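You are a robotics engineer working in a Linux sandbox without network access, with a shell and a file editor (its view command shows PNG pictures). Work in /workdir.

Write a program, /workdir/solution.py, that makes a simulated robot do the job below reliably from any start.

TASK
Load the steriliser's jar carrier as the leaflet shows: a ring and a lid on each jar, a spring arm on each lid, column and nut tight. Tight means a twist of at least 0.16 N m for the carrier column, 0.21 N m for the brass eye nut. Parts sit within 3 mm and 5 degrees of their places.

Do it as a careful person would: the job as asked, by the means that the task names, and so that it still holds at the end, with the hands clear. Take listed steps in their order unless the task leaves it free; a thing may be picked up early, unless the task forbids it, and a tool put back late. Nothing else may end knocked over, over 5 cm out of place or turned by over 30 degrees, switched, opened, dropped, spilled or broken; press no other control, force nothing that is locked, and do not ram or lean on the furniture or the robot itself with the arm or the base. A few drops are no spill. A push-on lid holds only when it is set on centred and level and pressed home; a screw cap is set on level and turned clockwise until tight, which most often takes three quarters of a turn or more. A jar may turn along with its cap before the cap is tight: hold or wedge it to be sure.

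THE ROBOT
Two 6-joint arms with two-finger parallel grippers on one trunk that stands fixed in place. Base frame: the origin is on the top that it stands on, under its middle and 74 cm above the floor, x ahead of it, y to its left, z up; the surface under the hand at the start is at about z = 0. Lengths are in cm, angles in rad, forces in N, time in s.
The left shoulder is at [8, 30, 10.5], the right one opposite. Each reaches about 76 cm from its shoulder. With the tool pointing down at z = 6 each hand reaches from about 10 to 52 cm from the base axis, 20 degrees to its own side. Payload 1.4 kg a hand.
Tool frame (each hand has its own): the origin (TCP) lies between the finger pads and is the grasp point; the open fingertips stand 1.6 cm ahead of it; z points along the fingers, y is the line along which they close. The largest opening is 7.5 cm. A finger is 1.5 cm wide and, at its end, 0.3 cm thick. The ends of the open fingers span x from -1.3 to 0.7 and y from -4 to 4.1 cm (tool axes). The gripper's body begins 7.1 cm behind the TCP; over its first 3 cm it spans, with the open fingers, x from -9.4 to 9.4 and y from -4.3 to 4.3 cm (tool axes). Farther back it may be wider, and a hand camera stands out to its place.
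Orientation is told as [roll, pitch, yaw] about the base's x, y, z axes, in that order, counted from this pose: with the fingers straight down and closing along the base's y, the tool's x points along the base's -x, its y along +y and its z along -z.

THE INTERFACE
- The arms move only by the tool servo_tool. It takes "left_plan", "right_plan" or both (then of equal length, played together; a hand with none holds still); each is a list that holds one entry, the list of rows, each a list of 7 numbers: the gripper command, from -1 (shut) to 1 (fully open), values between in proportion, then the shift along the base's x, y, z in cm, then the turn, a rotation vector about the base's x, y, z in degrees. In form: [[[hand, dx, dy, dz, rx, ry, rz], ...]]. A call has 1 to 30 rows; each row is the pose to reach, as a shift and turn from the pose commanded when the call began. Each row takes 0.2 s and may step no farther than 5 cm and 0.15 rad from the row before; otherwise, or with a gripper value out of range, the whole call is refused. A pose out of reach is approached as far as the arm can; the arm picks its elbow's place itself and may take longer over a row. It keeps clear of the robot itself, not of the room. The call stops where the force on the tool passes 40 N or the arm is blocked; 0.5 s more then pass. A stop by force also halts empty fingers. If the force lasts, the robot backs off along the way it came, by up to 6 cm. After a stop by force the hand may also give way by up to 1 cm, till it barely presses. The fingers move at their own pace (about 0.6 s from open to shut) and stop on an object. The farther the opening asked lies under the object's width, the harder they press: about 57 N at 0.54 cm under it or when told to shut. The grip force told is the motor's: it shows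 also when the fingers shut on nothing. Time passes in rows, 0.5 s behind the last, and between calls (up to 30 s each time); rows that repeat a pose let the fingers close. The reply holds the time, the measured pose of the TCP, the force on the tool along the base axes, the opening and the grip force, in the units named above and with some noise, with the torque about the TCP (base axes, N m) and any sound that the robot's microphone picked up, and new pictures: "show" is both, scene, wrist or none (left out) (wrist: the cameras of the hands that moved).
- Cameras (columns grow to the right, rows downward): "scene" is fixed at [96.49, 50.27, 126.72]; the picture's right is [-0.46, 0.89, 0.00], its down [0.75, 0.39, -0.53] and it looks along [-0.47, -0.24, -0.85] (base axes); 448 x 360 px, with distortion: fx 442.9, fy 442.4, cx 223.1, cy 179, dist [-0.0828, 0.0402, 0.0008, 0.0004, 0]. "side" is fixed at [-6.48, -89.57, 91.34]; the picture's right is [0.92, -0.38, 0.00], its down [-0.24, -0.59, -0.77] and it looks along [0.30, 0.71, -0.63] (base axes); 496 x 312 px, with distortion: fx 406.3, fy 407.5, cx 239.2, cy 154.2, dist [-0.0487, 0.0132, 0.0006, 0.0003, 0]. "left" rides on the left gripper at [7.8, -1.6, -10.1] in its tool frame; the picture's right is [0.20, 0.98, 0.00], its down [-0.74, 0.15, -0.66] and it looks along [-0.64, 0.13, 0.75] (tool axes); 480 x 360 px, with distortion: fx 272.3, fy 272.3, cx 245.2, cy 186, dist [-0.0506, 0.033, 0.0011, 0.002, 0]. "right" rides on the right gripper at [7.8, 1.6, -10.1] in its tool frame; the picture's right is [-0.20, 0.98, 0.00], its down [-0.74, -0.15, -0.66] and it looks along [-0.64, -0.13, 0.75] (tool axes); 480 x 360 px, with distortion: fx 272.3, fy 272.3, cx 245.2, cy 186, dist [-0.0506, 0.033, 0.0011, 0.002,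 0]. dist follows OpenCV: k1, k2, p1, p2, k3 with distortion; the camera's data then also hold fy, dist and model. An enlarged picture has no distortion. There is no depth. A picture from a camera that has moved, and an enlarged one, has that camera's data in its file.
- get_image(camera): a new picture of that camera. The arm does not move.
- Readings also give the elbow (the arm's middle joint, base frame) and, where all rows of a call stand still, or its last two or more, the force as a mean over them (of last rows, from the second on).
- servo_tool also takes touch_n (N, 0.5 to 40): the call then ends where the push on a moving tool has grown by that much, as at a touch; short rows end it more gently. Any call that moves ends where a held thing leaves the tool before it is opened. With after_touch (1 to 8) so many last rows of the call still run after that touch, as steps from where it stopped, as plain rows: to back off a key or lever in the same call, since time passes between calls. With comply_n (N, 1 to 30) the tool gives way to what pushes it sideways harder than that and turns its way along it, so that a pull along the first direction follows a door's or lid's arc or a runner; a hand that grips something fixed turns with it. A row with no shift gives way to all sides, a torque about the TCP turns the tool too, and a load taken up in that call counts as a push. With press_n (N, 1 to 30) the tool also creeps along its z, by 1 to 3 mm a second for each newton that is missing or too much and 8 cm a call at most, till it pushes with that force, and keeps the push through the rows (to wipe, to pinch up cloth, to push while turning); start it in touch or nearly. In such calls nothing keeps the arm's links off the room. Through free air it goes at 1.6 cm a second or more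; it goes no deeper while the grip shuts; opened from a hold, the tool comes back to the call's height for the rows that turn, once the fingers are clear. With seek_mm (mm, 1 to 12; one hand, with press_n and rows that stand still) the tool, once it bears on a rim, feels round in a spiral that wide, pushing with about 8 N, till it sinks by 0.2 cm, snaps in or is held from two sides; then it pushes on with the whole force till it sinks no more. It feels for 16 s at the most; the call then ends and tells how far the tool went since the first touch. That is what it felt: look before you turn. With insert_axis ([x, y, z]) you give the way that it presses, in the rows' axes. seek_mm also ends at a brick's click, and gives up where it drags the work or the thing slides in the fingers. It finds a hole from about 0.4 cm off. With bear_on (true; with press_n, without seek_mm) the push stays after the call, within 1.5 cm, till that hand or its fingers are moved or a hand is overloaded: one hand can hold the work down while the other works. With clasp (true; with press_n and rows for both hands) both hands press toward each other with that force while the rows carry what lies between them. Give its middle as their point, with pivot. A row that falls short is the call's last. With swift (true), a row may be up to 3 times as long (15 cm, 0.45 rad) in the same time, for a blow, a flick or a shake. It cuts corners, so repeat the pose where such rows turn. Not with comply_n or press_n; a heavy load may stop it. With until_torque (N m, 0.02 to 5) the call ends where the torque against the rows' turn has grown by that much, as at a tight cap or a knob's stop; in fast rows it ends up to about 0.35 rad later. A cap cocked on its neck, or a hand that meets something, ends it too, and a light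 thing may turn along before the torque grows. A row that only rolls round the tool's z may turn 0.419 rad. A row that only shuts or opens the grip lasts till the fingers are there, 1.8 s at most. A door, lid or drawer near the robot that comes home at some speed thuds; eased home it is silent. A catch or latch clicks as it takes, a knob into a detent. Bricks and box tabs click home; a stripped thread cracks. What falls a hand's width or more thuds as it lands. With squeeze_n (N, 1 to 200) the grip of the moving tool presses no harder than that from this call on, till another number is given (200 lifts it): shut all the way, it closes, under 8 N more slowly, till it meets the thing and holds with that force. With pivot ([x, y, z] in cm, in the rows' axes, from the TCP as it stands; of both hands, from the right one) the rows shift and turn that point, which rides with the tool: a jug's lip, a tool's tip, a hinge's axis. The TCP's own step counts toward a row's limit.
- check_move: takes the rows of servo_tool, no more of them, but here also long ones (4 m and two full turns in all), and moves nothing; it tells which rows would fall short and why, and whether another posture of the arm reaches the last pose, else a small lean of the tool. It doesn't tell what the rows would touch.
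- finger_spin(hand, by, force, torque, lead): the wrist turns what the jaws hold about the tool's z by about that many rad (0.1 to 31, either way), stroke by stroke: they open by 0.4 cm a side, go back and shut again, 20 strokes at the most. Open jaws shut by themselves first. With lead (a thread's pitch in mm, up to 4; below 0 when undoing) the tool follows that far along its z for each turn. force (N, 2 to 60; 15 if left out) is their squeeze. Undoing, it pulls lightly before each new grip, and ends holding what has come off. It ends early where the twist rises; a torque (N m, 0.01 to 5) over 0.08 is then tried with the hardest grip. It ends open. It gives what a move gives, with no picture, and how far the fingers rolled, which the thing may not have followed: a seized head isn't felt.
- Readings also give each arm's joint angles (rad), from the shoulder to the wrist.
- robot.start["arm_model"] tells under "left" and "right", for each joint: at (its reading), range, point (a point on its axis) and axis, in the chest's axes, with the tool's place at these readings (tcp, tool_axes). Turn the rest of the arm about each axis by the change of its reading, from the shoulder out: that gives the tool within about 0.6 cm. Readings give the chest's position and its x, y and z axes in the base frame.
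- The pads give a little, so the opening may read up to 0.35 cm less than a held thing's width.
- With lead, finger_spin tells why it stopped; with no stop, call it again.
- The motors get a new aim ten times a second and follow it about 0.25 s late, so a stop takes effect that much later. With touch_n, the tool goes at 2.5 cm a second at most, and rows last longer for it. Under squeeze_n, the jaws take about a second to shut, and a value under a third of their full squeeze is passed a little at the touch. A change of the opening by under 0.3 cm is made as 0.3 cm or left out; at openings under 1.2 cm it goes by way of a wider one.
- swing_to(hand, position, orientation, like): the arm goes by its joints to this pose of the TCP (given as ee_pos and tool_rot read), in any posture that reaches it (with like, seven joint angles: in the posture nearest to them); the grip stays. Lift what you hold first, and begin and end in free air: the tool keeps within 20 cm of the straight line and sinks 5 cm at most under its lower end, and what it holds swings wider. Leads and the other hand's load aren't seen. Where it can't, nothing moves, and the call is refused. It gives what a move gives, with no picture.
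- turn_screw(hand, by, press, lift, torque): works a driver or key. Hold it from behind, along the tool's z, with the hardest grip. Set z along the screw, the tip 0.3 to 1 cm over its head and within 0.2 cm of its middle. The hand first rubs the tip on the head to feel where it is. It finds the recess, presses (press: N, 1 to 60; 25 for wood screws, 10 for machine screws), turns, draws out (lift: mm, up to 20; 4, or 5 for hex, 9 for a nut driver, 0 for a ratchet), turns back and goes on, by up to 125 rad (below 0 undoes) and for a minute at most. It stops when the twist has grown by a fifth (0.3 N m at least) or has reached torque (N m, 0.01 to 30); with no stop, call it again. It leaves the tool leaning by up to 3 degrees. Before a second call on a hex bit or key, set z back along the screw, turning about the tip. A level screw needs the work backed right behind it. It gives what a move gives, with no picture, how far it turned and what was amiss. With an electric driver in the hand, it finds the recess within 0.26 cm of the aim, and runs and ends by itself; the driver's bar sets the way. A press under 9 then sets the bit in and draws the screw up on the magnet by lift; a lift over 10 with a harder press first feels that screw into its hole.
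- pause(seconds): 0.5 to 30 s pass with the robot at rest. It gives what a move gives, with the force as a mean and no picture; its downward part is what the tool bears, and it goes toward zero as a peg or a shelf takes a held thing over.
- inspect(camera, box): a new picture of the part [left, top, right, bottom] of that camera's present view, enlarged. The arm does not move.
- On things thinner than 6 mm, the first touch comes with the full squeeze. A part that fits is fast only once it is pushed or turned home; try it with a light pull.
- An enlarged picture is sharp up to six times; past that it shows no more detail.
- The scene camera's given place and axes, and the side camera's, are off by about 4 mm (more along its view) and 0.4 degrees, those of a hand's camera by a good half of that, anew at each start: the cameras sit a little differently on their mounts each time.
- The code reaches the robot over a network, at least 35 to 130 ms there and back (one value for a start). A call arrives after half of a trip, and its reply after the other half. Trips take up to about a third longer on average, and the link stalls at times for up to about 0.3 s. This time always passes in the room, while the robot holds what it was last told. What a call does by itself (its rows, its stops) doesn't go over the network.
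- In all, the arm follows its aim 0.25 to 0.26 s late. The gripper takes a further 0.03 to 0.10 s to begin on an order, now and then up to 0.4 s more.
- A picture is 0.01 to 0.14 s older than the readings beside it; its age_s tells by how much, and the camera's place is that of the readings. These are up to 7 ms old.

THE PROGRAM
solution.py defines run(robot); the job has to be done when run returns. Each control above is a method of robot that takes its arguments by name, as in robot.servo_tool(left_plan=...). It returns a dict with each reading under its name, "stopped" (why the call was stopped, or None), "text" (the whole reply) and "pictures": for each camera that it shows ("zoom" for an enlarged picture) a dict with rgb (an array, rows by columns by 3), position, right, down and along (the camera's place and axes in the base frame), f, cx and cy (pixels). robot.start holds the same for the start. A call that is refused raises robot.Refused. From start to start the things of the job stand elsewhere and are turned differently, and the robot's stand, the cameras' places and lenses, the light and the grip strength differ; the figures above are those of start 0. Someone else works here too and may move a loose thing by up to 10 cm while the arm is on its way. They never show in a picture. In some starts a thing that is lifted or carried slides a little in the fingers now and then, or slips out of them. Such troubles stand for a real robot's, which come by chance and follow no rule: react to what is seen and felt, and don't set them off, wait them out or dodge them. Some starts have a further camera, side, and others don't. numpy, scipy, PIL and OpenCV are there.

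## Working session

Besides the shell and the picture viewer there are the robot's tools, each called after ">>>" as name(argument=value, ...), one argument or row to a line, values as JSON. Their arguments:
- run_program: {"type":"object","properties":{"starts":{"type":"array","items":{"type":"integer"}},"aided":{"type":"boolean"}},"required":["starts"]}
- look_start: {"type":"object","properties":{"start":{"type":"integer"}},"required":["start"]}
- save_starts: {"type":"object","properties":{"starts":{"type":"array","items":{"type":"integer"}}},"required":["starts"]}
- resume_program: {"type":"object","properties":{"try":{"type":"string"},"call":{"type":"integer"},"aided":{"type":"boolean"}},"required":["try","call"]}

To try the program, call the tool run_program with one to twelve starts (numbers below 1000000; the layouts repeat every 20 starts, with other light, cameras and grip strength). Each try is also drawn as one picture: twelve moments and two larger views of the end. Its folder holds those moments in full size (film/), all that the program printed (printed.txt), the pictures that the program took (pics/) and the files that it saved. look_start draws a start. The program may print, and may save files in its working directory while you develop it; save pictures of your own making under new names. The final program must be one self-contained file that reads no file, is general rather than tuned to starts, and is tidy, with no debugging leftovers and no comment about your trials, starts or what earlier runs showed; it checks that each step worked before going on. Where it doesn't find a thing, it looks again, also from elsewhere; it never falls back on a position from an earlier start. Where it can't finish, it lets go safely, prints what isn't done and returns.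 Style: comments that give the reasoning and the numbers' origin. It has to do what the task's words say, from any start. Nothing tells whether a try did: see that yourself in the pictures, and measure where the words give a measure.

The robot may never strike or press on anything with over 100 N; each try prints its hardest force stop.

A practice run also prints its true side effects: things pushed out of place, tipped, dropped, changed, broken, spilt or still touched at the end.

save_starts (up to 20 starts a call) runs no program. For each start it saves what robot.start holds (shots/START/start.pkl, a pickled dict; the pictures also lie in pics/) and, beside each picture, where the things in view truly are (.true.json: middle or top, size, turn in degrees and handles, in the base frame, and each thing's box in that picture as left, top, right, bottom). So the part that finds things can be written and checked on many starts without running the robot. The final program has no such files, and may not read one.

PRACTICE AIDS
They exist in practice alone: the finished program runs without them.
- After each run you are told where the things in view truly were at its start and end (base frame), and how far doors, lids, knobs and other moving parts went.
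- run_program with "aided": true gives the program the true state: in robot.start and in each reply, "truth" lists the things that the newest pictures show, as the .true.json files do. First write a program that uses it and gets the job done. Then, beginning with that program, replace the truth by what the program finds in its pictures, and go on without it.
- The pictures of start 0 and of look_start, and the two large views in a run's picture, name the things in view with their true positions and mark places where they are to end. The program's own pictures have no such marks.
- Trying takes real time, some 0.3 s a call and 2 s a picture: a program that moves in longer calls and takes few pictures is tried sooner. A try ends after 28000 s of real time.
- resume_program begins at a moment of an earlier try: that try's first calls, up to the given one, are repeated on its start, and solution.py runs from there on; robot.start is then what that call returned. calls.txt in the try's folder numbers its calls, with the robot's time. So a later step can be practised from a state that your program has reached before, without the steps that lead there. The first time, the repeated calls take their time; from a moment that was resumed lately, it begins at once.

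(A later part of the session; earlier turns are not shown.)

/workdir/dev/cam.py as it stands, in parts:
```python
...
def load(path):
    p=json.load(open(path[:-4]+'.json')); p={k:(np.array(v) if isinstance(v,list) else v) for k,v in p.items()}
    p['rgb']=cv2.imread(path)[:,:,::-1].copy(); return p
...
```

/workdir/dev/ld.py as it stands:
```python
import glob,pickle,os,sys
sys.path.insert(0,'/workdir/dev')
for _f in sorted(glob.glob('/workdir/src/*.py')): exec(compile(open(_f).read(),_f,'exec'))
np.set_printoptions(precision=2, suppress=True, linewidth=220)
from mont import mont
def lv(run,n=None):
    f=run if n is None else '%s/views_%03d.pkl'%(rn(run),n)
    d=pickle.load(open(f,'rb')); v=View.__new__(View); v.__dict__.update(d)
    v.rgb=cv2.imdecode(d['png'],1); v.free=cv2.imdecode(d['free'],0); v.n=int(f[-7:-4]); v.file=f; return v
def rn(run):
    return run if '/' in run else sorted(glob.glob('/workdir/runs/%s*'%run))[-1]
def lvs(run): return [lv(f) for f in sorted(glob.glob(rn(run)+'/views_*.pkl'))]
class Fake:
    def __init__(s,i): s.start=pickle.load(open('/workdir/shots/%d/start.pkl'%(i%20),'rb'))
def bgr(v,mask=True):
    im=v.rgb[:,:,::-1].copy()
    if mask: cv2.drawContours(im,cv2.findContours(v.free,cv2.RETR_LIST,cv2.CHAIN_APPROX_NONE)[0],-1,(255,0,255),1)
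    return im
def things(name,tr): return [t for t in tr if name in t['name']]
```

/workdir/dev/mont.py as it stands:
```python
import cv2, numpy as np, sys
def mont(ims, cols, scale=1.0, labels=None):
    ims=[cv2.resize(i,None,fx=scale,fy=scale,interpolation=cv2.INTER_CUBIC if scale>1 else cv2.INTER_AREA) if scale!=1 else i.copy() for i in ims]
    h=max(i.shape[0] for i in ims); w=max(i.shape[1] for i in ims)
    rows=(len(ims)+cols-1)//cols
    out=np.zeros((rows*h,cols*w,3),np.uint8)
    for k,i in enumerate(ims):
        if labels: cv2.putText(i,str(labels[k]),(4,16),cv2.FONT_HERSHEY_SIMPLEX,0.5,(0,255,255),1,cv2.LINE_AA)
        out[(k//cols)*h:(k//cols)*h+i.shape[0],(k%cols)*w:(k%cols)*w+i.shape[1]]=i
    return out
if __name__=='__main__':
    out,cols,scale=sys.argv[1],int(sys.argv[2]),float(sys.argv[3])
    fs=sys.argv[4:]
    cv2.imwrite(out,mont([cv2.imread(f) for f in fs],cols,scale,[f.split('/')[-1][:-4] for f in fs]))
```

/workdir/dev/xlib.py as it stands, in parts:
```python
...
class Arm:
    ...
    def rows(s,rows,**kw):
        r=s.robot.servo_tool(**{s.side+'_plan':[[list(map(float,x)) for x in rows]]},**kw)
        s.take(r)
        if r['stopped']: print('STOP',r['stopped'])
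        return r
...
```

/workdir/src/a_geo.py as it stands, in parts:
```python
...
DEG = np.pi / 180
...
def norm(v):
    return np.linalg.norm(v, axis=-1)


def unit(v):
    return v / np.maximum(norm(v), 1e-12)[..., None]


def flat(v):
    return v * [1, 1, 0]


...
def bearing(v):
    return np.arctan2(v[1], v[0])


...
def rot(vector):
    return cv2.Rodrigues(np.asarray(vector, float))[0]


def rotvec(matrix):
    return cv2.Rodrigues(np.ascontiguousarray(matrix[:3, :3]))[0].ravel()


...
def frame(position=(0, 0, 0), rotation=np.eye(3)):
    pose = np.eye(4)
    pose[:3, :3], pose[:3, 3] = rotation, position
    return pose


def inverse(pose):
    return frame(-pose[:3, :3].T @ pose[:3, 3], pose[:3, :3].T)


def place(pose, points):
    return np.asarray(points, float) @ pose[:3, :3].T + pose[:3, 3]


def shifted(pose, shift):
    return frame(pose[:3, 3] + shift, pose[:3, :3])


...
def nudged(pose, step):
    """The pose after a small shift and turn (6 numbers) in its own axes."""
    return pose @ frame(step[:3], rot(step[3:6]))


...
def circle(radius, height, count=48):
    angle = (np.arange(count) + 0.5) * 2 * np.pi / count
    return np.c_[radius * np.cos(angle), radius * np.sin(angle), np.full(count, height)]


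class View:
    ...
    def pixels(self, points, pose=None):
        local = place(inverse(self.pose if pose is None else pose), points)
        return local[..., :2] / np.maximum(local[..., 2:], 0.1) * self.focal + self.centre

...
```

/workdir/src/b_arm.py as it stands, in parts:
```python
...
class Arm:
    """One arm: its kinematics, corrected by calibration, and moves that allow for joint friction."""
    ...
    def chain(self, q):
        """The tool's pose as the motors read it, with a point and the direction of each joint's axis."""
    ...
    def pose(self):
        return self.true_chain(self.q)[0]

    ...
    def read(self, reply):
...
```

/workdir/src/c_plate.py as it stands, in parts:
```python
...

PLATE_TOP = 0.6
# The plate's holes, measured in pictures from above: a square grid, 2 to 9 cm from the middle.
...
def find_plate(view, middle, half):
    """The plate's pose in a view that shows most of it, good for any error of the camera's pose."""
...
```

```bash
cd /workdir && grep -n "stopped" runs/007*/printed.txt | head; head -c 1500 runs/007_start4/calls.txt; cat > dev/a5.py <<'EOF'
exec(open('/workdir/dev/ld.py').read())
import time
for run in ['007_start5','007_start4','007_start7','007_start13']:
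    out=[]
    for v in lvs(run):
        tr=things('base',v.truth or [])
        B=np.array(things('base',Fake(int(run.split('start')[1])).start.get('truth') or v.truth or [{'name':'base','centre':[0,0,0]}])[0]['centre']) if tr else B
        t=time.time(); P=find_plate(v,B,15); dt=time.time()-t
        out.append((v.n,v.side[0],P is not None))
        if P is not None and v.n%8==0: print(v.n,P[:3,3]-B*[1,1,0],rotvec(P)/DEG,'%.2f'%dt)
    print(run,''.join(o[1].upper() if o[2] else '.' for o in out))
EOF
python3 dev/a5.py
```

```text
1 2.7 s servo_tool
2 2.8 s get_image
3 2.9 s inspect
4 4.9 s servo_tool
5 5.0 s get_image
6 5.1 s inspect
7 7.1 s servo_tool
8 7.2 s get_image
9 7.3 s inspect
10 9.9 s servo_tool
11 10.0 s get_image
12 10.1 s inspect
13 12.6 s servo_tool
14 12.6 s get_image
15 12.8 s inspect
16 14.8 s servo_tool
17 14.8 s get_image
18 14.9 s inspect
19 17.3 s servo_tool
20 17.4 s get_image
21 17.6 s inspect
22 22.1 s servo_tool
23 22.1 s get_image
24 22.2 s inspect
25 24.1 s servo_tool
26 24.1 s get_image
27 24.2 s inspect
28 26.6 s servo_tool
29 26.7 s get_image
30 26.8 s inspect
31 29.2 s servo_tool
32 29.3 s get_image
33 29.4 s inspect
34 31.5 s servo_tool
35 31.5 s get_image
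36 31.6 s inspect
37 33.2 s servo_tool
38 33.3 s get_image
39 33.4 s inspect
40 36.2 s servo_tool
41 36.3 s get_image
42 36.4 s inspect
43 40.9 s servo_tool
44 40.9 s get_image
45 41.0 s inspect
46 42.8 s servo_tool
47 42.9 s get_image
48 43.0 s inspect
49 45.0 s servo_tool
50 45.1 s get_image
51 45.2 s inspect
52 48.6 s servo_tool
53 48.7 s get_image
54 48.8 s inspect
55 55.2 s servo_tool
56 55.3 s get_image
57 55.4 s inspect
58 57.2 s servo_tool
59 57.3 s get_image
60 57.4 s inspect
61 59.8 s servo_tool
62 59.9 s get_image
63 60.0 s inspect
64 63.4 s servo_tool
65 63.5 s get_image
66 63.6 s inspect
67 65.8 s servo_tool
68 65.9 s get_image
69 66.0 s inspect
70 68.8 s servo_tool
71 68.9 s get_image
72 69.0 s inspect
73 71.4 s servo_tool
74 71.5 s get_image
75 71.6 s inspect
76 73.8 s servo_tool
77 73.9 s get_image
78 8 [-0.48  0.11 -0.51] [0.6  3.86 2.03] 0.06
16 [-0.69  0.2  -0.15] [0.98 3.93 1.64] 0.06
24 [-0.16  1.29 -0.08] [3.11 2.22 2.25] 0.05
32 [-1.03  0.15  0.28] [2.02 4.15 1.22] 0.05
40 [-0.97 -1.62 -0.22] [-1.56  4.7   1.03] 0.05
48 [-0.2   1.13 -0.27] [2.1  2.54 2.21] 0.05
007_start5 LLLLLLLLLLLLLLLLLLLLLLLLLLLLLLLLLLLLLLLLLLLLLLLLLLLL..............RR........
8 [-0.34 -0.76  0.3 ] [-1.67  1.28 -8.18] 0.05
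16 [-0.42 -0.63  0.05] [-0.89  1.26 -8.61] 0.05
24 [-0.47 -0.55  0.55] [-1.95  1.32 -8.13] 0.05
32 [-0.42 -0.31  0.11] [-1.01  1.51 -8.5 ] 0.05
40 [ 0.44 -0.64  0.69] [-0.99 -0.55 -8.28] 0.05
48 [ 0.12 -0.63  0.48] [-1.67  0.45 -8.2 ] 0.05
56 [-0.14  1.62  1.78] [ 2.89 -1.36 -6.31] 0.05
64 [-0.23  1.78  2.2 ] [ 2.96 -0.92 -6.42] 0.05
72 [0.39 1.82 2.19] [ 2.86 -2.06 -6.58] 0.06
007_start4 LLLLLLLLLLLLLLLLLLLLLLLLLLLLLLLLLLLLLLLLLLLLLLLLLLLL.RRR.R.RRRRRRRRRRRRRRR.R
8 [-0.2   0.09 -0.49] [-0.07  2.81  0.49] 0.05
16 [-0.42  0.11 -0.23] [0.2  2.76 0.42] 0.05
24 [-0.02  1.07 -0.43] [1.74 1.64 0.53] 0.05
32 [-0.84  0.63  0.03] [1.61 2.89 0.31] 0.05
40 [-0.69 -0.56 -0.22] [-0.42  3.4   0.19] 0.06
48 [ 0.23  0.63 -0.43] [0.52 1.55 0.43] 0.05
56 [-0.26  0.59  0.77] [ 2.24  2.51 -3.14] 0.06
64 [-0.3   0.67  0.81] [ 2.91  2.76 -2.71] 0.05
72 [-0.35  0.8   1.08] [ 2.11  2.15 -2.88] 0.05
007_start7 LLLLLLLLLLLLLLLLLLLLLLLLLLLLLLLLLLLLLLLLLLLLLLLLLLLLRRRRRR.R.R.RRRRRRRRRRRRR
8 [ 0.24 -1.22  0.62] [-2.41 -1.74 -9.29] 0.05
16 [ 0.28 -0.53  0.55] [-1.15 -2.42 -9.14] 0.05
24 [ 0.5  -0.46  0.86] [-1.25 -1.81 -9.11] 0.05
32 [ 0.68 -0.42  0.7 ] [-1.34 -1.66 -9.61] 0.05
40 [0.43 0.14 0.11] [-0.11 -1.44 -9.51] 0.05
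48 [ 0.27 -1.28  0.68] [-3.08 -1.8  -9.65] 0.05
56 [-0.59  1.14  0.88] [  2.09  -0.06 -11.68] 0.05
64 [-0.49  1.02  0.93] [  1.77  -0.49 -11.31] 0.05
72 [-0.87  1.38  0.86] [  2.31   0.07 -11.41] 0.05
007_start13 LLLLLLLLLLLLLLLLLLLLLLLLLLLLLLLLLLLLLLLLLLLLLLLLLLLLRRRRRRRRRRRRRRRRRRRRRRRR
```

```bash
cd /workdir && python3 dev/mont.py v/m.png 2 1.5 runs/007_start5/hand.png runs/007_start5/hand2.png runs/007_start7/hand.png runs/007_start13/hand.png; ls runs/007_start5/*.png
```

```text
runs/007_start5/film.png
runs/007_start5/hand.png
runs/007_start5/hand2.png
```

```bash
cd /workdir && ls runs/007_start7 | grep -v views_; python3 dev/mont.py v/m.png 2 1.5 runs/007_start5/hand.png runs/007_start5/hand2.png runs/007_start7/hand.png runs/007_start13/hand.png
```

```text
calls.txt
film
film.png
hand.png
hand2.png
pics
printed.txt
solution.py
views
```

View /workdir/v/m.png

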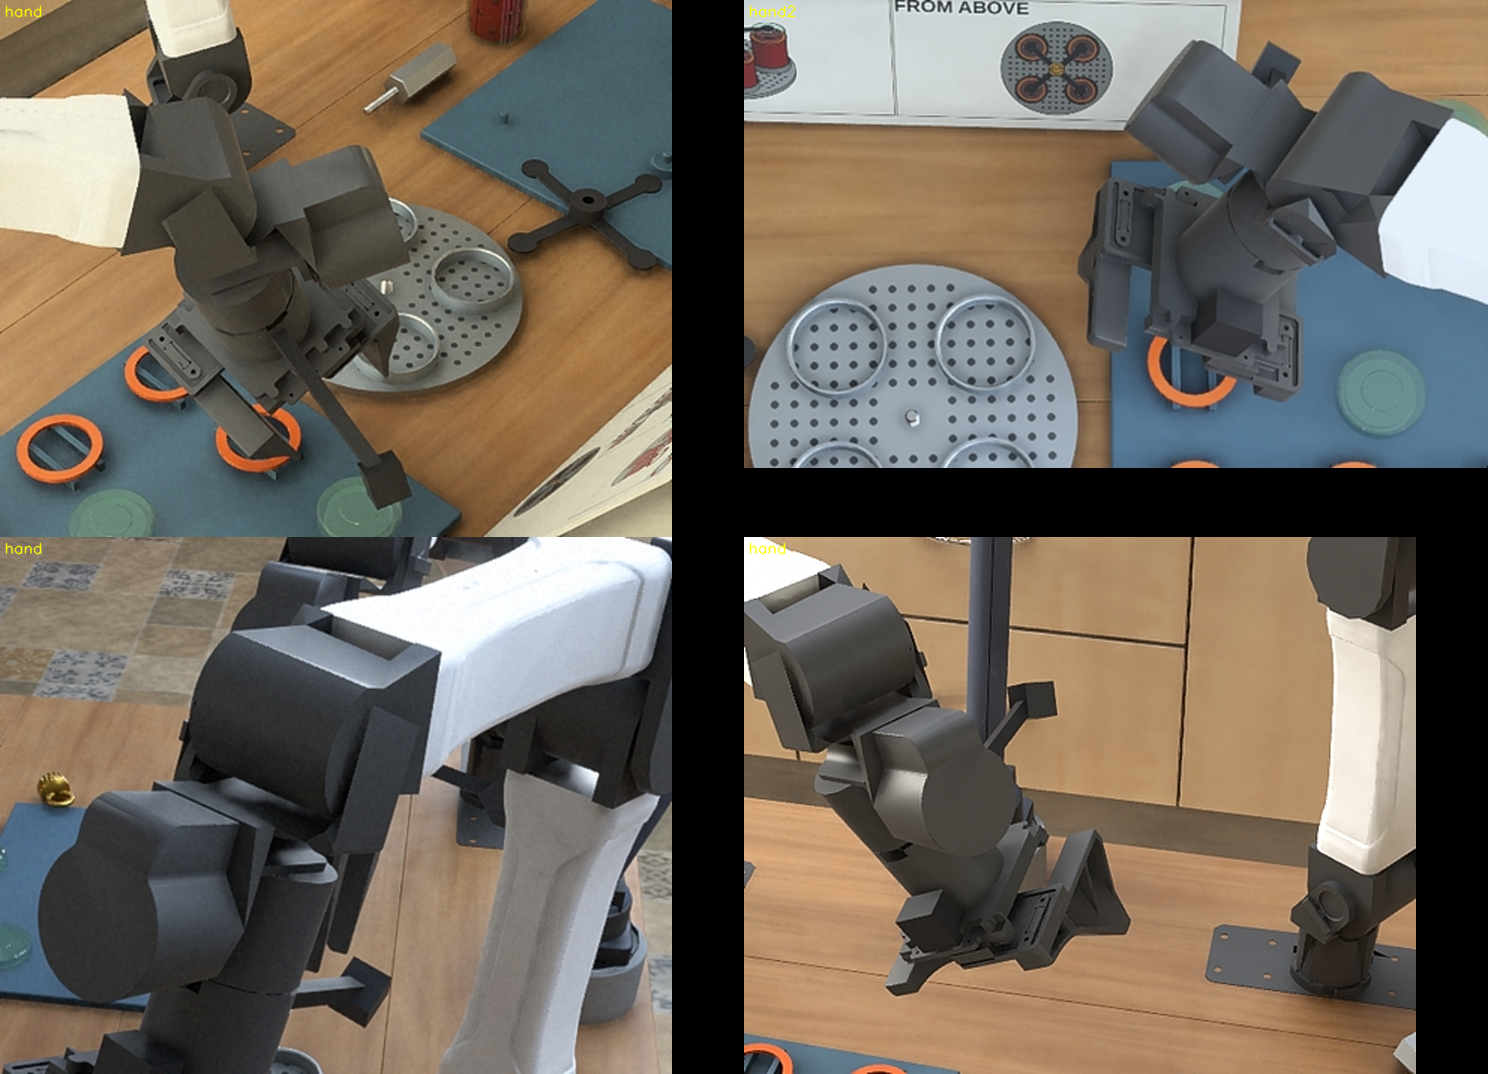

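```bash
cd /workdir && cat > dev/a6.py <<'EOF'
exec(open('/workdir/dev/ld.py').read())
D={}
for run in ['007_start5','007_start4','007_start7','007_start13']:
    i=int(run.split('start')[1]); rows=[]
    for v in lvs(run):
        tr=things('base',v.truth or [])
        if tr: B=np.array(tr[0]['centre']); T=tr[0]
        P=find_plate(v,B,15)
        if P is None: continue
        # resolve 90deg ambiguity with the truth
        yaw=T['turn'] if 'turn' in T else 0
        rows.append(dict(n=v.n,side=v.side,q=v.q,on_tool=v.on_tool,cam=inverse(P)@v.pose,P=P,zoom=v.n%2==0,T=T))
    D[i]=rows
pickle.dump(D,open('dev/cal7.pkl','wb'))
print(T)
EOF
python3 dev/a6.py
```

```text
{'name': 'round carrier base', 'centre': [32.5, 19.8, 1.0], 'size': [20.0, 20.0, 2.0], 'yaw': -101.0, 'tilt': 0, 'foot_top_z': [0.0, 2.0]}
```

```bash
cd /workdir && cat > dev/a7.py <<'EOF'
exec(open('/workdir/dev/ld.py').read())
D=pickle.load(open('dev/cal7.pkl','rb'))
def grav(a,q):
    T,p,ax=a.chain(q)
    ms=[(1.0,(p[1]+p[2])/2,2),(1.0,(p[2]+p[3])/2,3),(0.5,(p[3]+p[4])/2,4),(0.4,p[4]+T[:3,2]*2,5),(0.7,T[:3,3]-T[:3,2]*10,6)]
    tau=np.zeros(6)
    for m,c,k in ms:
        for j in range(k): tau[j]+=np.cross((c-p[j])/100,-Z*9.81*m)@ax[j]
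    return tau
def model(a,x,r,opt):
    q=r['q']; dq=x['q'].copy()
    if 'c' in x: dq=dq+x['c']*r['tau']
    if 'b' in x: dq=dq+x['b']*r['way']
    if 'g' in x: dq=dq+x['g']*np.tanh(r['tau']/0.1)
    if 's' in x: dq=dq+x['s']*(q-np.array([0,.2,1.6,1.1,1.57,0]))
    if 'e' in x: dq=dq+x['e'][:6]*np.sin(q)+x['e'][6:]*np.cos(q)
    if 'L' in x:
        a.points=a.p0+np.cumsum(x['L'].reshape(6,3),0); a.tool=shifted(a.t0,x['L'].reshape(6,3).sum(0))
    else: a.points=a.p0; a.tool=a.t0
    if 'A' in x: a.axes=unit(a.a0+np.cross(x['A'].reshape(6,3),a.a0))
    else: a.axes=a.a0
    T,p,ax=a.chain(q+dq)
    if 'w' in x: T=shifted(T,np.c_[ax[4],np.cross(ax[5],ax[4]),ax[5]]@x['w'])
    if 'f' in x: T=shifted(T,x['f'])
    return T@r['on_tool']@frame(x['m'][:3],rot(x['m'][3:]))
PR=dict(q=[0.05]*6,m=[.2]*3+[.005]*3,c=[.01]*6,b=[.005]*6,g=[.005]*6,s=[.02]*6,e=[.02]*12,L=[.3]*18,A=[.02]*18,w=[1.]*3,f=[1.]*3,P=[5,5,.01,1e-4,1e-4,.3])
def fit(i,side,opt,sel=None,verbose=True):
    a=Arm(Fake(i),side); a.p0=a.points.copy(); a.t0=a.tool.copy(); a.a0=a.axes.copy()
    rows=[r for r in D[i] if r['side']==side and r['zoom']]
    if len(rows)<6: return
    T=rows[0]['T']; P0=frame([*T['centre'][:2],0],rot(Z*T['yaw']*DEG)); last=a.q
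    for r in rows:
        k=round((bearing(r['P'][:3,0])-T['yaw']*DEG)/(np.pi/2))
        r['c']=frame(rotation=rot(Z*k*np.pi/2))@r['cam']; r['tau']=grav(a,r['q']); r['way']=np.sign(r['q']-last); last=r['q']
    keys=['q','m','P']+list(opt); pr=np.concatenate([PR[k] for k in keys])
    def un(v):
        x={};o=0
        for k in keys: n=len(PR[k]); x[k]=v[o:o+n]*pr[o:o+n]; o+=n
        return x
    def res(v,rows):
        x=un(v); P=nudged(P0,x['P']); out=[]
        for r in rows:
            C=model(a,x,r,opt); M=P@r['c']; tip=inverse(r['on_tool'])[:3,3]
            out.append(np.r_[place(C,tip)-place(M,tip),rotvec(C@inverse(M))/DEG])
        return np.array(out)
    use=rows if sel is None else [rows[k] for k in sel]
    f=least_squares(lambda v:np.r_[(res(v,use)/np.array([.07]*3+[.15]*3)).ravel(),v],np.zeros(len(pr)),loss='soft_l1',f_scale=2,max_nfev=25)
    e=res(f.x,rows); x=un(f.x)
    print(i,side,opt.ljust(6),'rms mm',np.sqrt((e[:,:3]**2).mean(0))*10,'deg',np.sqrt((e[:,3:]**2).mean(0)))
    if verbose:
        for k in keys: print('     ',k,x[k]*(1000 if k in 'qcbgseA' else 1))
    return e,x
if __name__=='__main__':
  for i in D:
    for opt in ['','f','wf','wfc','wfb','wfg','wfs','L','LA']: fit(i,'left',opt,verbose=False)
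EOF
time python3 dev/a7.py
```

```text
5 left        rms mm [0.66 0.52 0.19] deg [0.15 0.16 0.1 ]
5 left f      rms mm [0.42 0.38 0.17] deg [0.15 0.15 0.1 ]
5 left wf     rms mm [0.3  0.38 0.23] deg [0.15 0.15 0.1 ]
5 left wfc    rms mm [0.26 0.35 0.24] deg [0.08 0.09 0.11]
5 left wfb    rms mm [0.31 0.38 0.24] deg [0.14 0.13 0.1 ]
5 left wfg    rms mm [0.31 0.37 0.25] deg [0.1 0.1 0.1]
5 left wfs    rms mm [0.28 0.36 0.26] deg [0.08 0.1  0.09]
5 left L      rms mm [0.25 0.36 0.17] deg [0.15 0.15 0.1 ]
5 left LA     rms mm [0.24 0.36 0.21] deg [0.08 0.14 0.09]
4 left        rms mm [0.69 0.44 0.33] deg [0.22 0.16 0.11]
4 left f      rms mm [0.38 0.42 0.35] deg [0.22 0.16 0.11]
4 left wf     rms mm [0.32 0.4  0.32] deg [0.21 0.16 0.11]
4 left wfc    rms mm [0.35 0.36 0.27] deg [0.11 0.1  0.12]
4 left wfb    rms mm [0.29 0.47 0.29] deg [0.19 0.13 0.1 ]
4 left wfg    rms mm [0.31 0.36 0.25] deg [0.17 0.12 0.11]
4 left wfs    rms mm [0.28 0.4  0.26] deg [0.11 0.07 0.1 ]
4 left L      rms mm [0.31 0.37 0.29] deg [0.21 0.16 0.11]
4 left LA     rms mm [0.29 0.34 0.19] deg [0.11 0.12 0.1 ]
7 left        rms mm [0.9  0.56 0.36] deg [0.11 0.17 0.11]
7 left f      rms mm [0.5  0.33 0.32] deg [0.11 0.17 0.11]
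7 left wf     rms mm [0.28 0.31 0.21] deg [0.1  0.16 0.11]
7 left wfc    rms mm [0.31 0.3  0.24] deg [0.11 0.1  0.1 ]
7 left wfb    rms mm [0.3  0.3  0.21] deg [0.09 0.16 0.1 ]
7 left wfg    rms mm [0.32 0.29 0.19] deg [0.1  0.11 0.1 ]
7 left wfs    rms mm [0.28 0.29 0.2 ] deg [0.09 0.1  0.1 ]
7 left L      rms mm [0.27 0.3  0.17] deg [0.1  0.16 0.11]
7 left LA     rms mm [0.27 0.27 0.15] deg [0.08 0.15 0.09]
13 left        rms mm [1.2  0.76 0.53] deg [0.14 0.18 0.14]
13 left f      rms mm [0.51 0.65 0.53] deg [0.14 0.18 0.14]
13 left wf     rms mm [0.35 0.56 0.25] deg [0.13 0.17 0.14]
13 left wfc    rms mm [0.37 0.5  0.22] deg [0.12 0.1  0.14]
13 left wfb    rms mm [0.34 0.54 0.27] deg [0.12 0.17 0.13]
13 left wfg    rms mm [0.37 0.5  0.17] deg [0.11 0.12 0.14]
13 left wfs    rms mm [0.33 0.52 0.21] deg [0.12 0.08 0.14]
13 left L      rms mm [0.35 0.51 0.19] deg [0.13 0.17 0.14]
13 left LA     rms mm [0.35 0.46 0.18] deg [0.12 0.15 0.11]
real	1m52.272s
user	1m53.888s
sys	0m0.210s
```

```bash
cd /workdir && cat > dev/a8.py <<'EOF'
exec(open('/workdir/dev/a7.py').read().split("if __name__")[0])
for i in D:
    fit(i,'left','wfc'); fit(i,'right','wfc')
EOF
time OMP_NUM_THREADS=1 python3 dev/a8.py; python3 -c "
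import pickle,numpy as np
for i in (5,4):
  s=pickle.load(open('/workdir/shots/%d/start.pkl'%i,'rb'));print(s['arm_model']['left'],s['chest position'],s['chest axes'])"
```

```text
5 left wfc    rms mm [0.26 0.35 0.24] deg [0.08 0.09 0.11]
      q [ -1.31  -2.53 -15.69 -47.65 -41.13 -28.02]
      m [ 0.12 -0.21 -0.17  0.    0.    0.  ]
      P [ 0.52  1.37  0.    0.   -0.   -0.01]
      w [ 0.06 -0.05 -0.15]
      f [-0.05  0.02 -0.23]
      c [-0.   -0.17  1.09  8.02 12.19 -7.15]
4 left wfc    rms mm [0.35 0.36 0.27] deg [0.11 0.1  0.12]
      q [  3.47   9.67  -3.53 -10.05  24.04  33.11]
      m [ 0.12  0.08  0.08 -0.    0.    0.  ]
      P [0.33 0.3  0.   0.   0.   0.01]
      w [-0.18  0.09 -0.11]
      f [-0.01 -0.01 -0.57]
      c [  0.    -1.22  -1.61   1.26 -13.52   7.78]
4 right wfc    rms mm [1.27 0.69 0.29] deg [0.09 0.07 0.19]
      q [ 0.08 22.29 18.86 16.99 -4.19  6.29]
      m [ 0.17 -0.03 -0.02 -0.    0.    0.  ]
      P [-1.06  1.05 -0.    0.    0.    0.01]
      w [-0.57  0.37  0.06]
      f [ 0.04 -0.05  0.32]
      c [ 0.   -0.1  -1.2   7.43 14.59  1.74]
7 left wfc    rms mm [0.31 0.3  0.24] deg [0.11 0.1  0.1 ]
      q [  1.32   5.25 -30.09 -24.04  -7.2  -28.62]
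      m [ 0.11 -0.09 -0.08 -0.01  0.    0.  ]
      P [-0.93  0.15  0.    0.   -0.   -0.  ]
      w [-0.07 -0.12  0.16]
      f [-0.04  0.01 -0.52]
      c [-0.   -0.75  1.72  3.3   0.9   2.44]
7 right wfc    rms mm [0.86 0.27 0.35] deg [0.04 0.04 0.08]
      q [  0.69  11.39  12.27  -2.61  33.76 -55.71]
      m [-0.01 -0.32 -0.25 -0.   -0.   -0.  ]
      P [ 0.07 -0.17 -0.   -0.   -0.    0.01]
      w [-0.25  0.61  0.09]
      f [ 0.   -0.01  0.25]
      c [ 0.    0.27 -0.13  6.98  9.86 -1.39]
13 left wfc    rms mm [0.37 0.5  0.22] deg [0.12 0.1  0.14]
      q [ -0.52   8.78 -15.91  46.14   2.05 -33.85]
      m [ 0.04 -0.15 -0.14 -0.01  0.    0.  ]
      P [ 0.17 -0.91  0.   -0.   -0.   -0.  ]
      w [-0.15 -0.17  0.08]
      f [ 0.04 -0.   -0.65]
      c [ 0.   -0.37 -0.    7.39  3.18 -3.4 ]
13 right wfc    rms mm [0.82 0.52 0.26] deg [0.05 0.05 0.14]
      q [ -2.2   -0.11  16.23  15.31   3.62 -19.93]
      m [-0.23  0.06  0.04  0.    0.    0.  ]
      P [-0.05 -0.84  0.   -0.    0.    0.01]
      w [-0.11  0.19 -0.15]
      f [ 0.03 -0.01 -0.15]
      c [-0.    0.41 -0.78  6.12 10.97 -0.64]
{'at': [0.00908, 0.42987, 0.0, 1.36642, 1.3467, 1.55142, 0.01833], 'range': [[-2.58309, 3.01942], [-1.53589, 2.05949], [0.0, 0.0], [0.03491, 3.05433], [-1.53589, 1.53589], [0.03491, 3.10669], [-2.05949, 2.05949]], 'point': [[6.0, 30.0, -4.09], [8.0, 29.98, 0.0], [8.0, 29.98, 0.0], [19.0, 29.88, 24.0], [44.22, 29.65, 24.37], [48.16, 29.62, 16.97], [44.2, 29.59, 13.44]], 'axis': [[0.0, 0.0, -1.0], [0.0091, 1.0, 0.0], [0.0, 0.0, 0.0], [0.0091, 1.0, 0.0], [0.0091, 1.0, 0.0], [1.0, -0.0091, -0.0014], [0.0015, 0.0193, 0.9998]], 'slides': [False, False, False, False, False, False, False], 'tcp': [39.78, 29.29, 0.35], 'tool_axes': [[-1.0, -0.0093, 0.0017], [-0.0093, 0.9998, -0.0193], [-0.0015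, -0.0193, -0.9998]]} [0.01, -0.0, 10.51] [[1.0, 0.0, 0.0], [0.0, 1.0, 0.0], [0.0, 0.0, 1.0]]
{'at': [0.01117, 0.43424, 0.0, 1.33378, 1.3748, 1.55334, 0.01588], 'range': [[-2.58309, 3.01942], [-1.53589, 2.05949], [0.0, 0.0], [0.03491, 3.05433], [-1.53589, 1.53589], [0.03491, 3.10669], [-2.05949, 2.05949]], 'point': [[6.0, 30.0, -4.09], [8.0, 29.98, 0.0], [8.0, 29.98, 0.0], [19.11, 29.85, 23.95], [44.3, 29.57, 25.04], [48.25, 29.53, 17.63], [44.29, 29.51, 14.11]], 'axis': [[0.0, 0.0, -1.0], [0.0111, 0.9999, 0.0], [0.0, 0.0, 0.0], [0.0111, 0.9999, 0.0], [0.0111, 0.9999, 0.0], [0.9999, -0.0111, -0.0012], [0.0014, 0.0175, 0.9998]], 'slides': [False, False, False, False, False, False, False], 'tcp': [39.87, 29.26, 1.02], 'tool_axes': [[-1.0, -0.0047, 0.0014], [-0.0047, 0.9998, -0.0175], [-0.0014, -0.0175, -0.9998]]} [-0.01, -0.01, 10.48] [[1.0, 0.0, 0.0], [0.0, 1.0, 0.0], [0.0, 0.0, 1.0]]
real	0m17.274s
user	0m16.912s
sys	0m0.087s
```

```bash
cd /workdir && cat > dev/a9.py <<'EOF'
exec(open('/workdir/dev/ld.py').read())
vs=[v for v in lvs('007_start5') if v.side=='left' and v.n%2==0]
B=np.array([27.5,29.6,0]); out=[]
for v in vs:
    P=find_plate(v,B,15); v.pose=inverse(P)@v.pose
    e=v.pose[:3,3]; out.append((np.arctan2(e[2],norm(e[:2]))/DEG,norm(e),v))
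out.sort(key=lambda o:o[0]); print([(round(o[0]),round(o[1]),o[2].n,o[2].size) for o in out])
ims=[]
for o in out[:2]:
    v=o[2]; S=3; im=cv2.resize(bgr(v,False),None,fx=S,fy=S,interpolation=cv2.INTER_CUBIC)
    def dr(P,c):
        for u in v.pixels(P): cv2.circle(im,tuple(((u+.5)*S-.5).round().astype(int)),1,c,-1)
    dr(circle(10,0.6,90),(0,0,255)); dr(circle(10,0,90),(0,255,0))
    for sx in(1,-1):
        for sy in(1,-1): dr(circle(3.05,2,30)+[4.55*sx,4.55*sy,0],(0,0,255)); dr(circle(2.82,2,30)+[4.55*sx,4.55*sy,0],(255,0,0))
    dr(np.array([[0,0,z] for z in(.6,1,1.5,2,2.5)]),(0,0,255))
    ims.append(im)
cv2.imwrite('v/m.png',ims[0])
EOF
python3 dev/a9.py
```

```text
[(33, 31, 40, array([480, 358])), (43, 27, 52, array([480, 358])), (43, 27, 34, array([480, 358])), (49, 25, 18, array([480, 358])), (52, 25, 8, array([480, 358])), (53, 28, 24, array([480, 358])), (55, 26, 48, array([480, 358])), (55, 26, 6, array([480, 358])), (55, 25, 22, array([480, 358])), (56, 26, 32, array([480, 358])), (57, 35, 50, array([480, 358])), (57, 28, 20, array([480, 358])), (59, 26, 2, array([480, 358])), (62, 24, 4, array([480, 358])), (63, 23, 30, array([480, 358])), (64, 26, 10, array([480, 358])), (66, 25, 36, array([480, 358])), (67, 27, 16, array([480, 358])), (67, 29, 46, array([480, 358])), (69, 31, 14, array([480, 358])), (69, 28, 26, array([480, 358])), (70, 26, 28, array([480, 358])), (70, 30, 12, array([480, 358])), (77, 24, 38, array([480, 358])), (80, 24, 44, array([480, 358])), (90, 29, 42, array([480, 358]))]
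```

View /workdir/v/m.png

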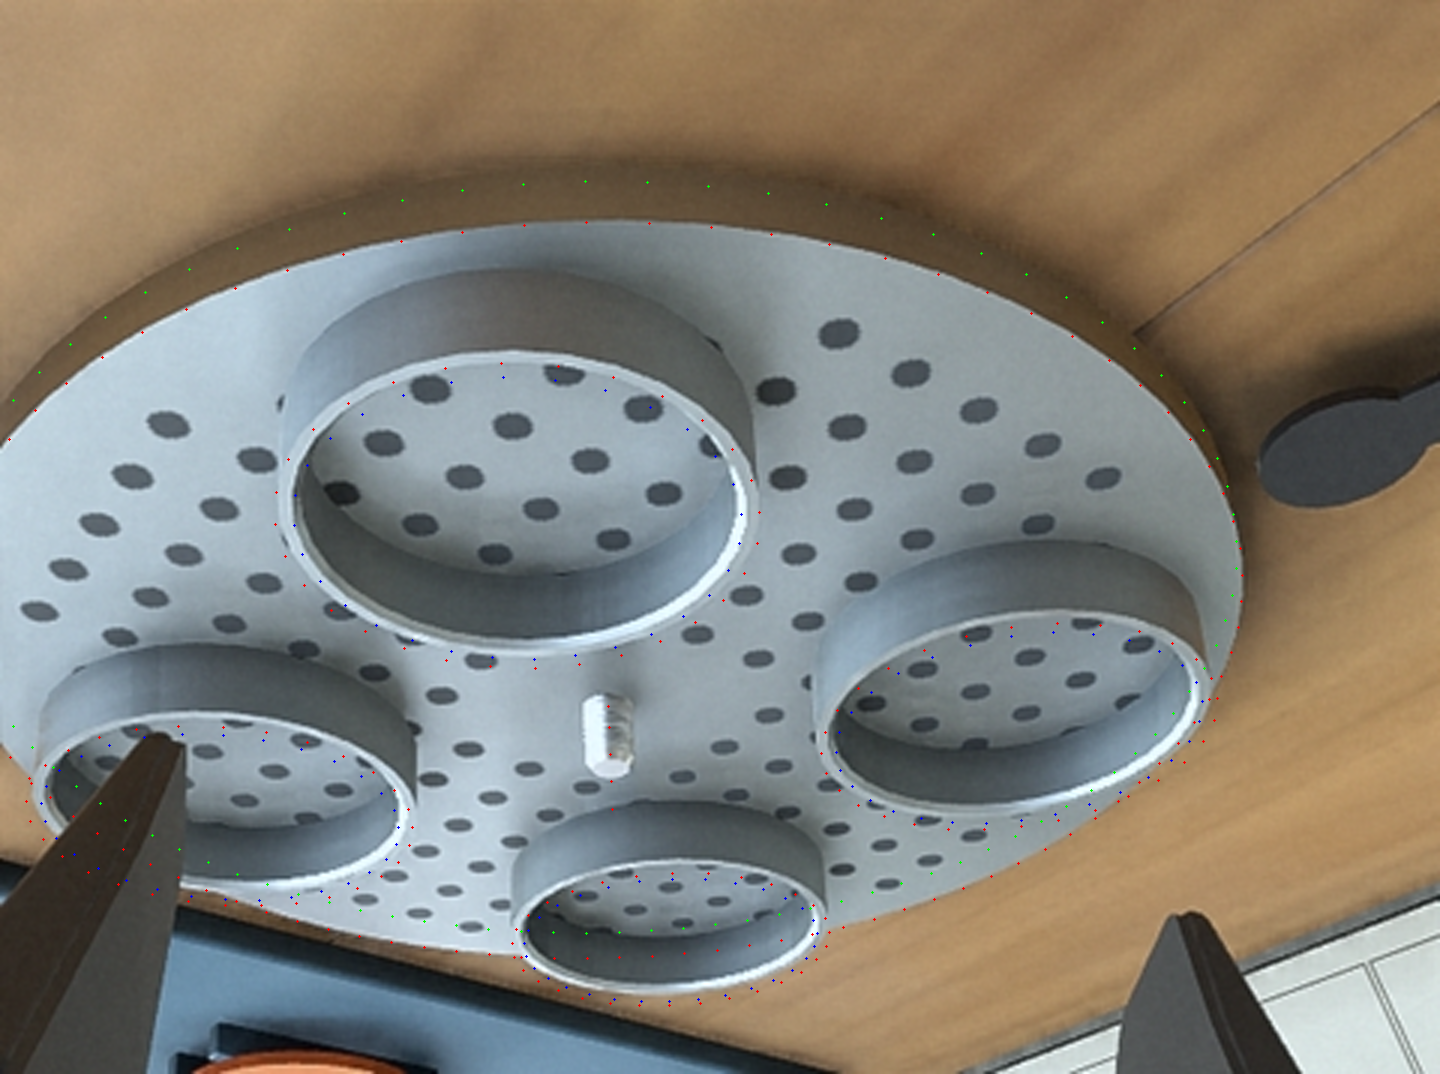

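```bash
cd /workdir && sed -i 's/^PLATE_TOP = 0.6/PLATE_TOP = 0.8/' src/c_plate.py && sed -i 's/circle(10,0.6,90)/circle(10,0.8,90)/; s/ims\[0\])/ims[1][100:1000])/' dev/a9.py && python3 dev/a9.py >/dev/null; cat > dev/lay.py <<'EOF'
exec(open('/workdir/dev/ld.py').read())
import json
def truth(i):
    out={}
    for f in glob.glob('/workdir/shots/%d/**/*.true.json'%(i%20),recursive=True):
        d=json.load(open(f)); d=d if isinstance(d,list) else d['things']
        for t in d: out[(t['name'],tuple(t['centre']))]=t
    return list(out.values())
if __name__=='__main__':
  L=np.array([6,30,0]);R=np.array([6,-30,0])
  for i in range(20):
    T=truth(i); r=lambda t,F:int(round(norm(flat(np.array(t['centre'])-F))))
    s='%2d'%i
    for nm in ['base','column','cherry','spring']: s+=' %s '%nm[:3]+','.join('%d'%r(t,L)+('t%d'%t['tilt'] if t['tilt']%90>1 else '') for t in things(nm,T))
    for nm in ['jar ring','jar lid','nut']: s+=' %s '%nm[-3:]+','.join('%d/%d'%(r(t,L),r(t,R))+('t%d'%t['tilt'] if t['tilt']>1 else '') for t in things(nm,T))
    print(s)
  print([t for t in T if 'nut' in t['name'] or 'col' in t['name']], set(t['name'] for t in T))
EOF
python3 dev/lay.py
```

```text
 0 bas 28 col 12 che 30t11,17,39,51 spr 36 ing 42/32,50/25,59/21,47/38 lid 54/33,71/45t12,51/49,60/47t16 nut 60/32t90
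 1 bas 26 col 18 che 41,25,39,51t12 spr 36t5 ing 33/41,41/33,49/26,39/46 lid 46/39,56/34,48/53,52/46 nut 62/41t90
 2 bas 32 col 20t81 che 35,24,41,55t13 spr 38 ing 37/36,46/29,54/23,43/42 lid 50/36,64/31t12,50/48,56/43 nut 67/60t90
 3 bas 24 col 14 che 23,24,39,47 spr 30 ing 35/32,44/24,53/18,40/37 lid 49/35,60/29,44/49t16,56/41 nut 43/31t90
 4 bas 25 col 28t100 che 35,35,47,56 spr 37 ing 26/42,34/33,43/26,31/46 lid 40/38,48/31,39/55,48/49 nut 55/39t90
 5 bas 22 col 21 che 35,33,47,53 spr 32 ing 23/45,31/37,39/28,30/49 lid 37/39,49/34,38/54,52/47t12 nut 47/42t90
 6 bas 32 col 15 che 33,21t12,39,48 spr 31t6 ing 43/31,51/25,60/22,48/38 lid 54/33,67/31,57/46,61/42 nut 74/39t90
 7 bas 21 col 21t95 che 38,32,46,49 spr 36t7 ing 33/40,41/32,50/26,40/45 lid 46/40,54/33,47/52,58/49t15 nut 64/41t90
 8 bas 25 col 27 che 40,22,46,56 spr 38 ing 33/40,41/32,50/26,40/45 lid 45/40,60/37,48/55,53/46 nut 56/41t90
 9 bas 27 col 22 che 32,12,39,46 spr 36 ing 42/32,50/26,59/22,48/39 lid 55/34,63/34,54/46,59/41 nut 75/39t90
10 bas 21 col 18 che 38,31,41,49 spr 31t7 ing 31/37,39/29,47/21,37/41 lid 44/34,54/25,43/47,53/40 nut 60/38t90
11 bas 27 col 21 che 26,12,43,50 spr 35t8 ing 42/32,50/25,59/21,47/38 lid 54/33,66/36,53/46,60/44 nut 73/45t90
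12 bas 33 col 17t83 che 34,17,40,52t18 spr 34 ing 42/32,50/25,59/21,47/38 lid 54/33,65/29,52/48,63/42 nut 73/41t90
13 bas 28 col 16 che 16,23,36,43 spr 34 ing 38/36,46/28,55/23,44/41 lid 57/33,58/47,49/49,68/46t12 nut 63/29t90
14 bas 17 col 18t92 che 42,28,45,50 spr 30t6 ing 23/42,31/33,40/23,29/44 lid 36/36,46/28,32/53t14,54/37t12 nut 23/48t90
15 bas 23 col 14 che 14,17,37,48 spr 35 ing 41/32,49/26,58/22,46/39 lid 51/34,66/33,48/49,59/42 nut 67/42t90
16 bas 26 col 25 che 36t10,20t16,45,56 spr 39 ing 32/41,40/33,48/26,39/46 lid 45/39,54/38,46/52,57/48 nut 68/50t113
17 bas 29 col 18 che 41,21t12,46,56 spr 40 ing 34/39,42/30,50/24,41/44 lid 47/37,57/30,48/53,52/42 nut 33/50t90
18 bas 27 col 15 che 43,32,48,54t11 spr 31 ing 33/40,41/32,50/26,40/45 lid 46/39,54/33,49/51,55/45 nut 63/39t90
19 bas 20 col 19t92 che 39,29t11,43,49 spr 35 ing 31/37,39/29,48/21,37/42 lid 44/34,56/30,42/49,49/45 nut 61/39t90
[{'name': 'carrier column', 'centre': [13.4, 47.5, 1.3], 'size': [2.9, 2.9, 10.6], 'yaw': -168.0, 'tilt': 92, 'foot_top_z': [-0.3, 2.9]}, {'name': 'brass eye nut', 'centre': [43.1, -18.4, 2.2], 'size': [2.9, 2.8, 4.4], 'yaw': 175.0, 'tilt': 90, 'foot_top_z': [0.8, 3.6]}] {'small cherry jar', 'brass eye nut', 'rubber jar ring', 'four-armed lid spring', 'round carrier base', 'glass jar lid', 'carrier column'}
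```

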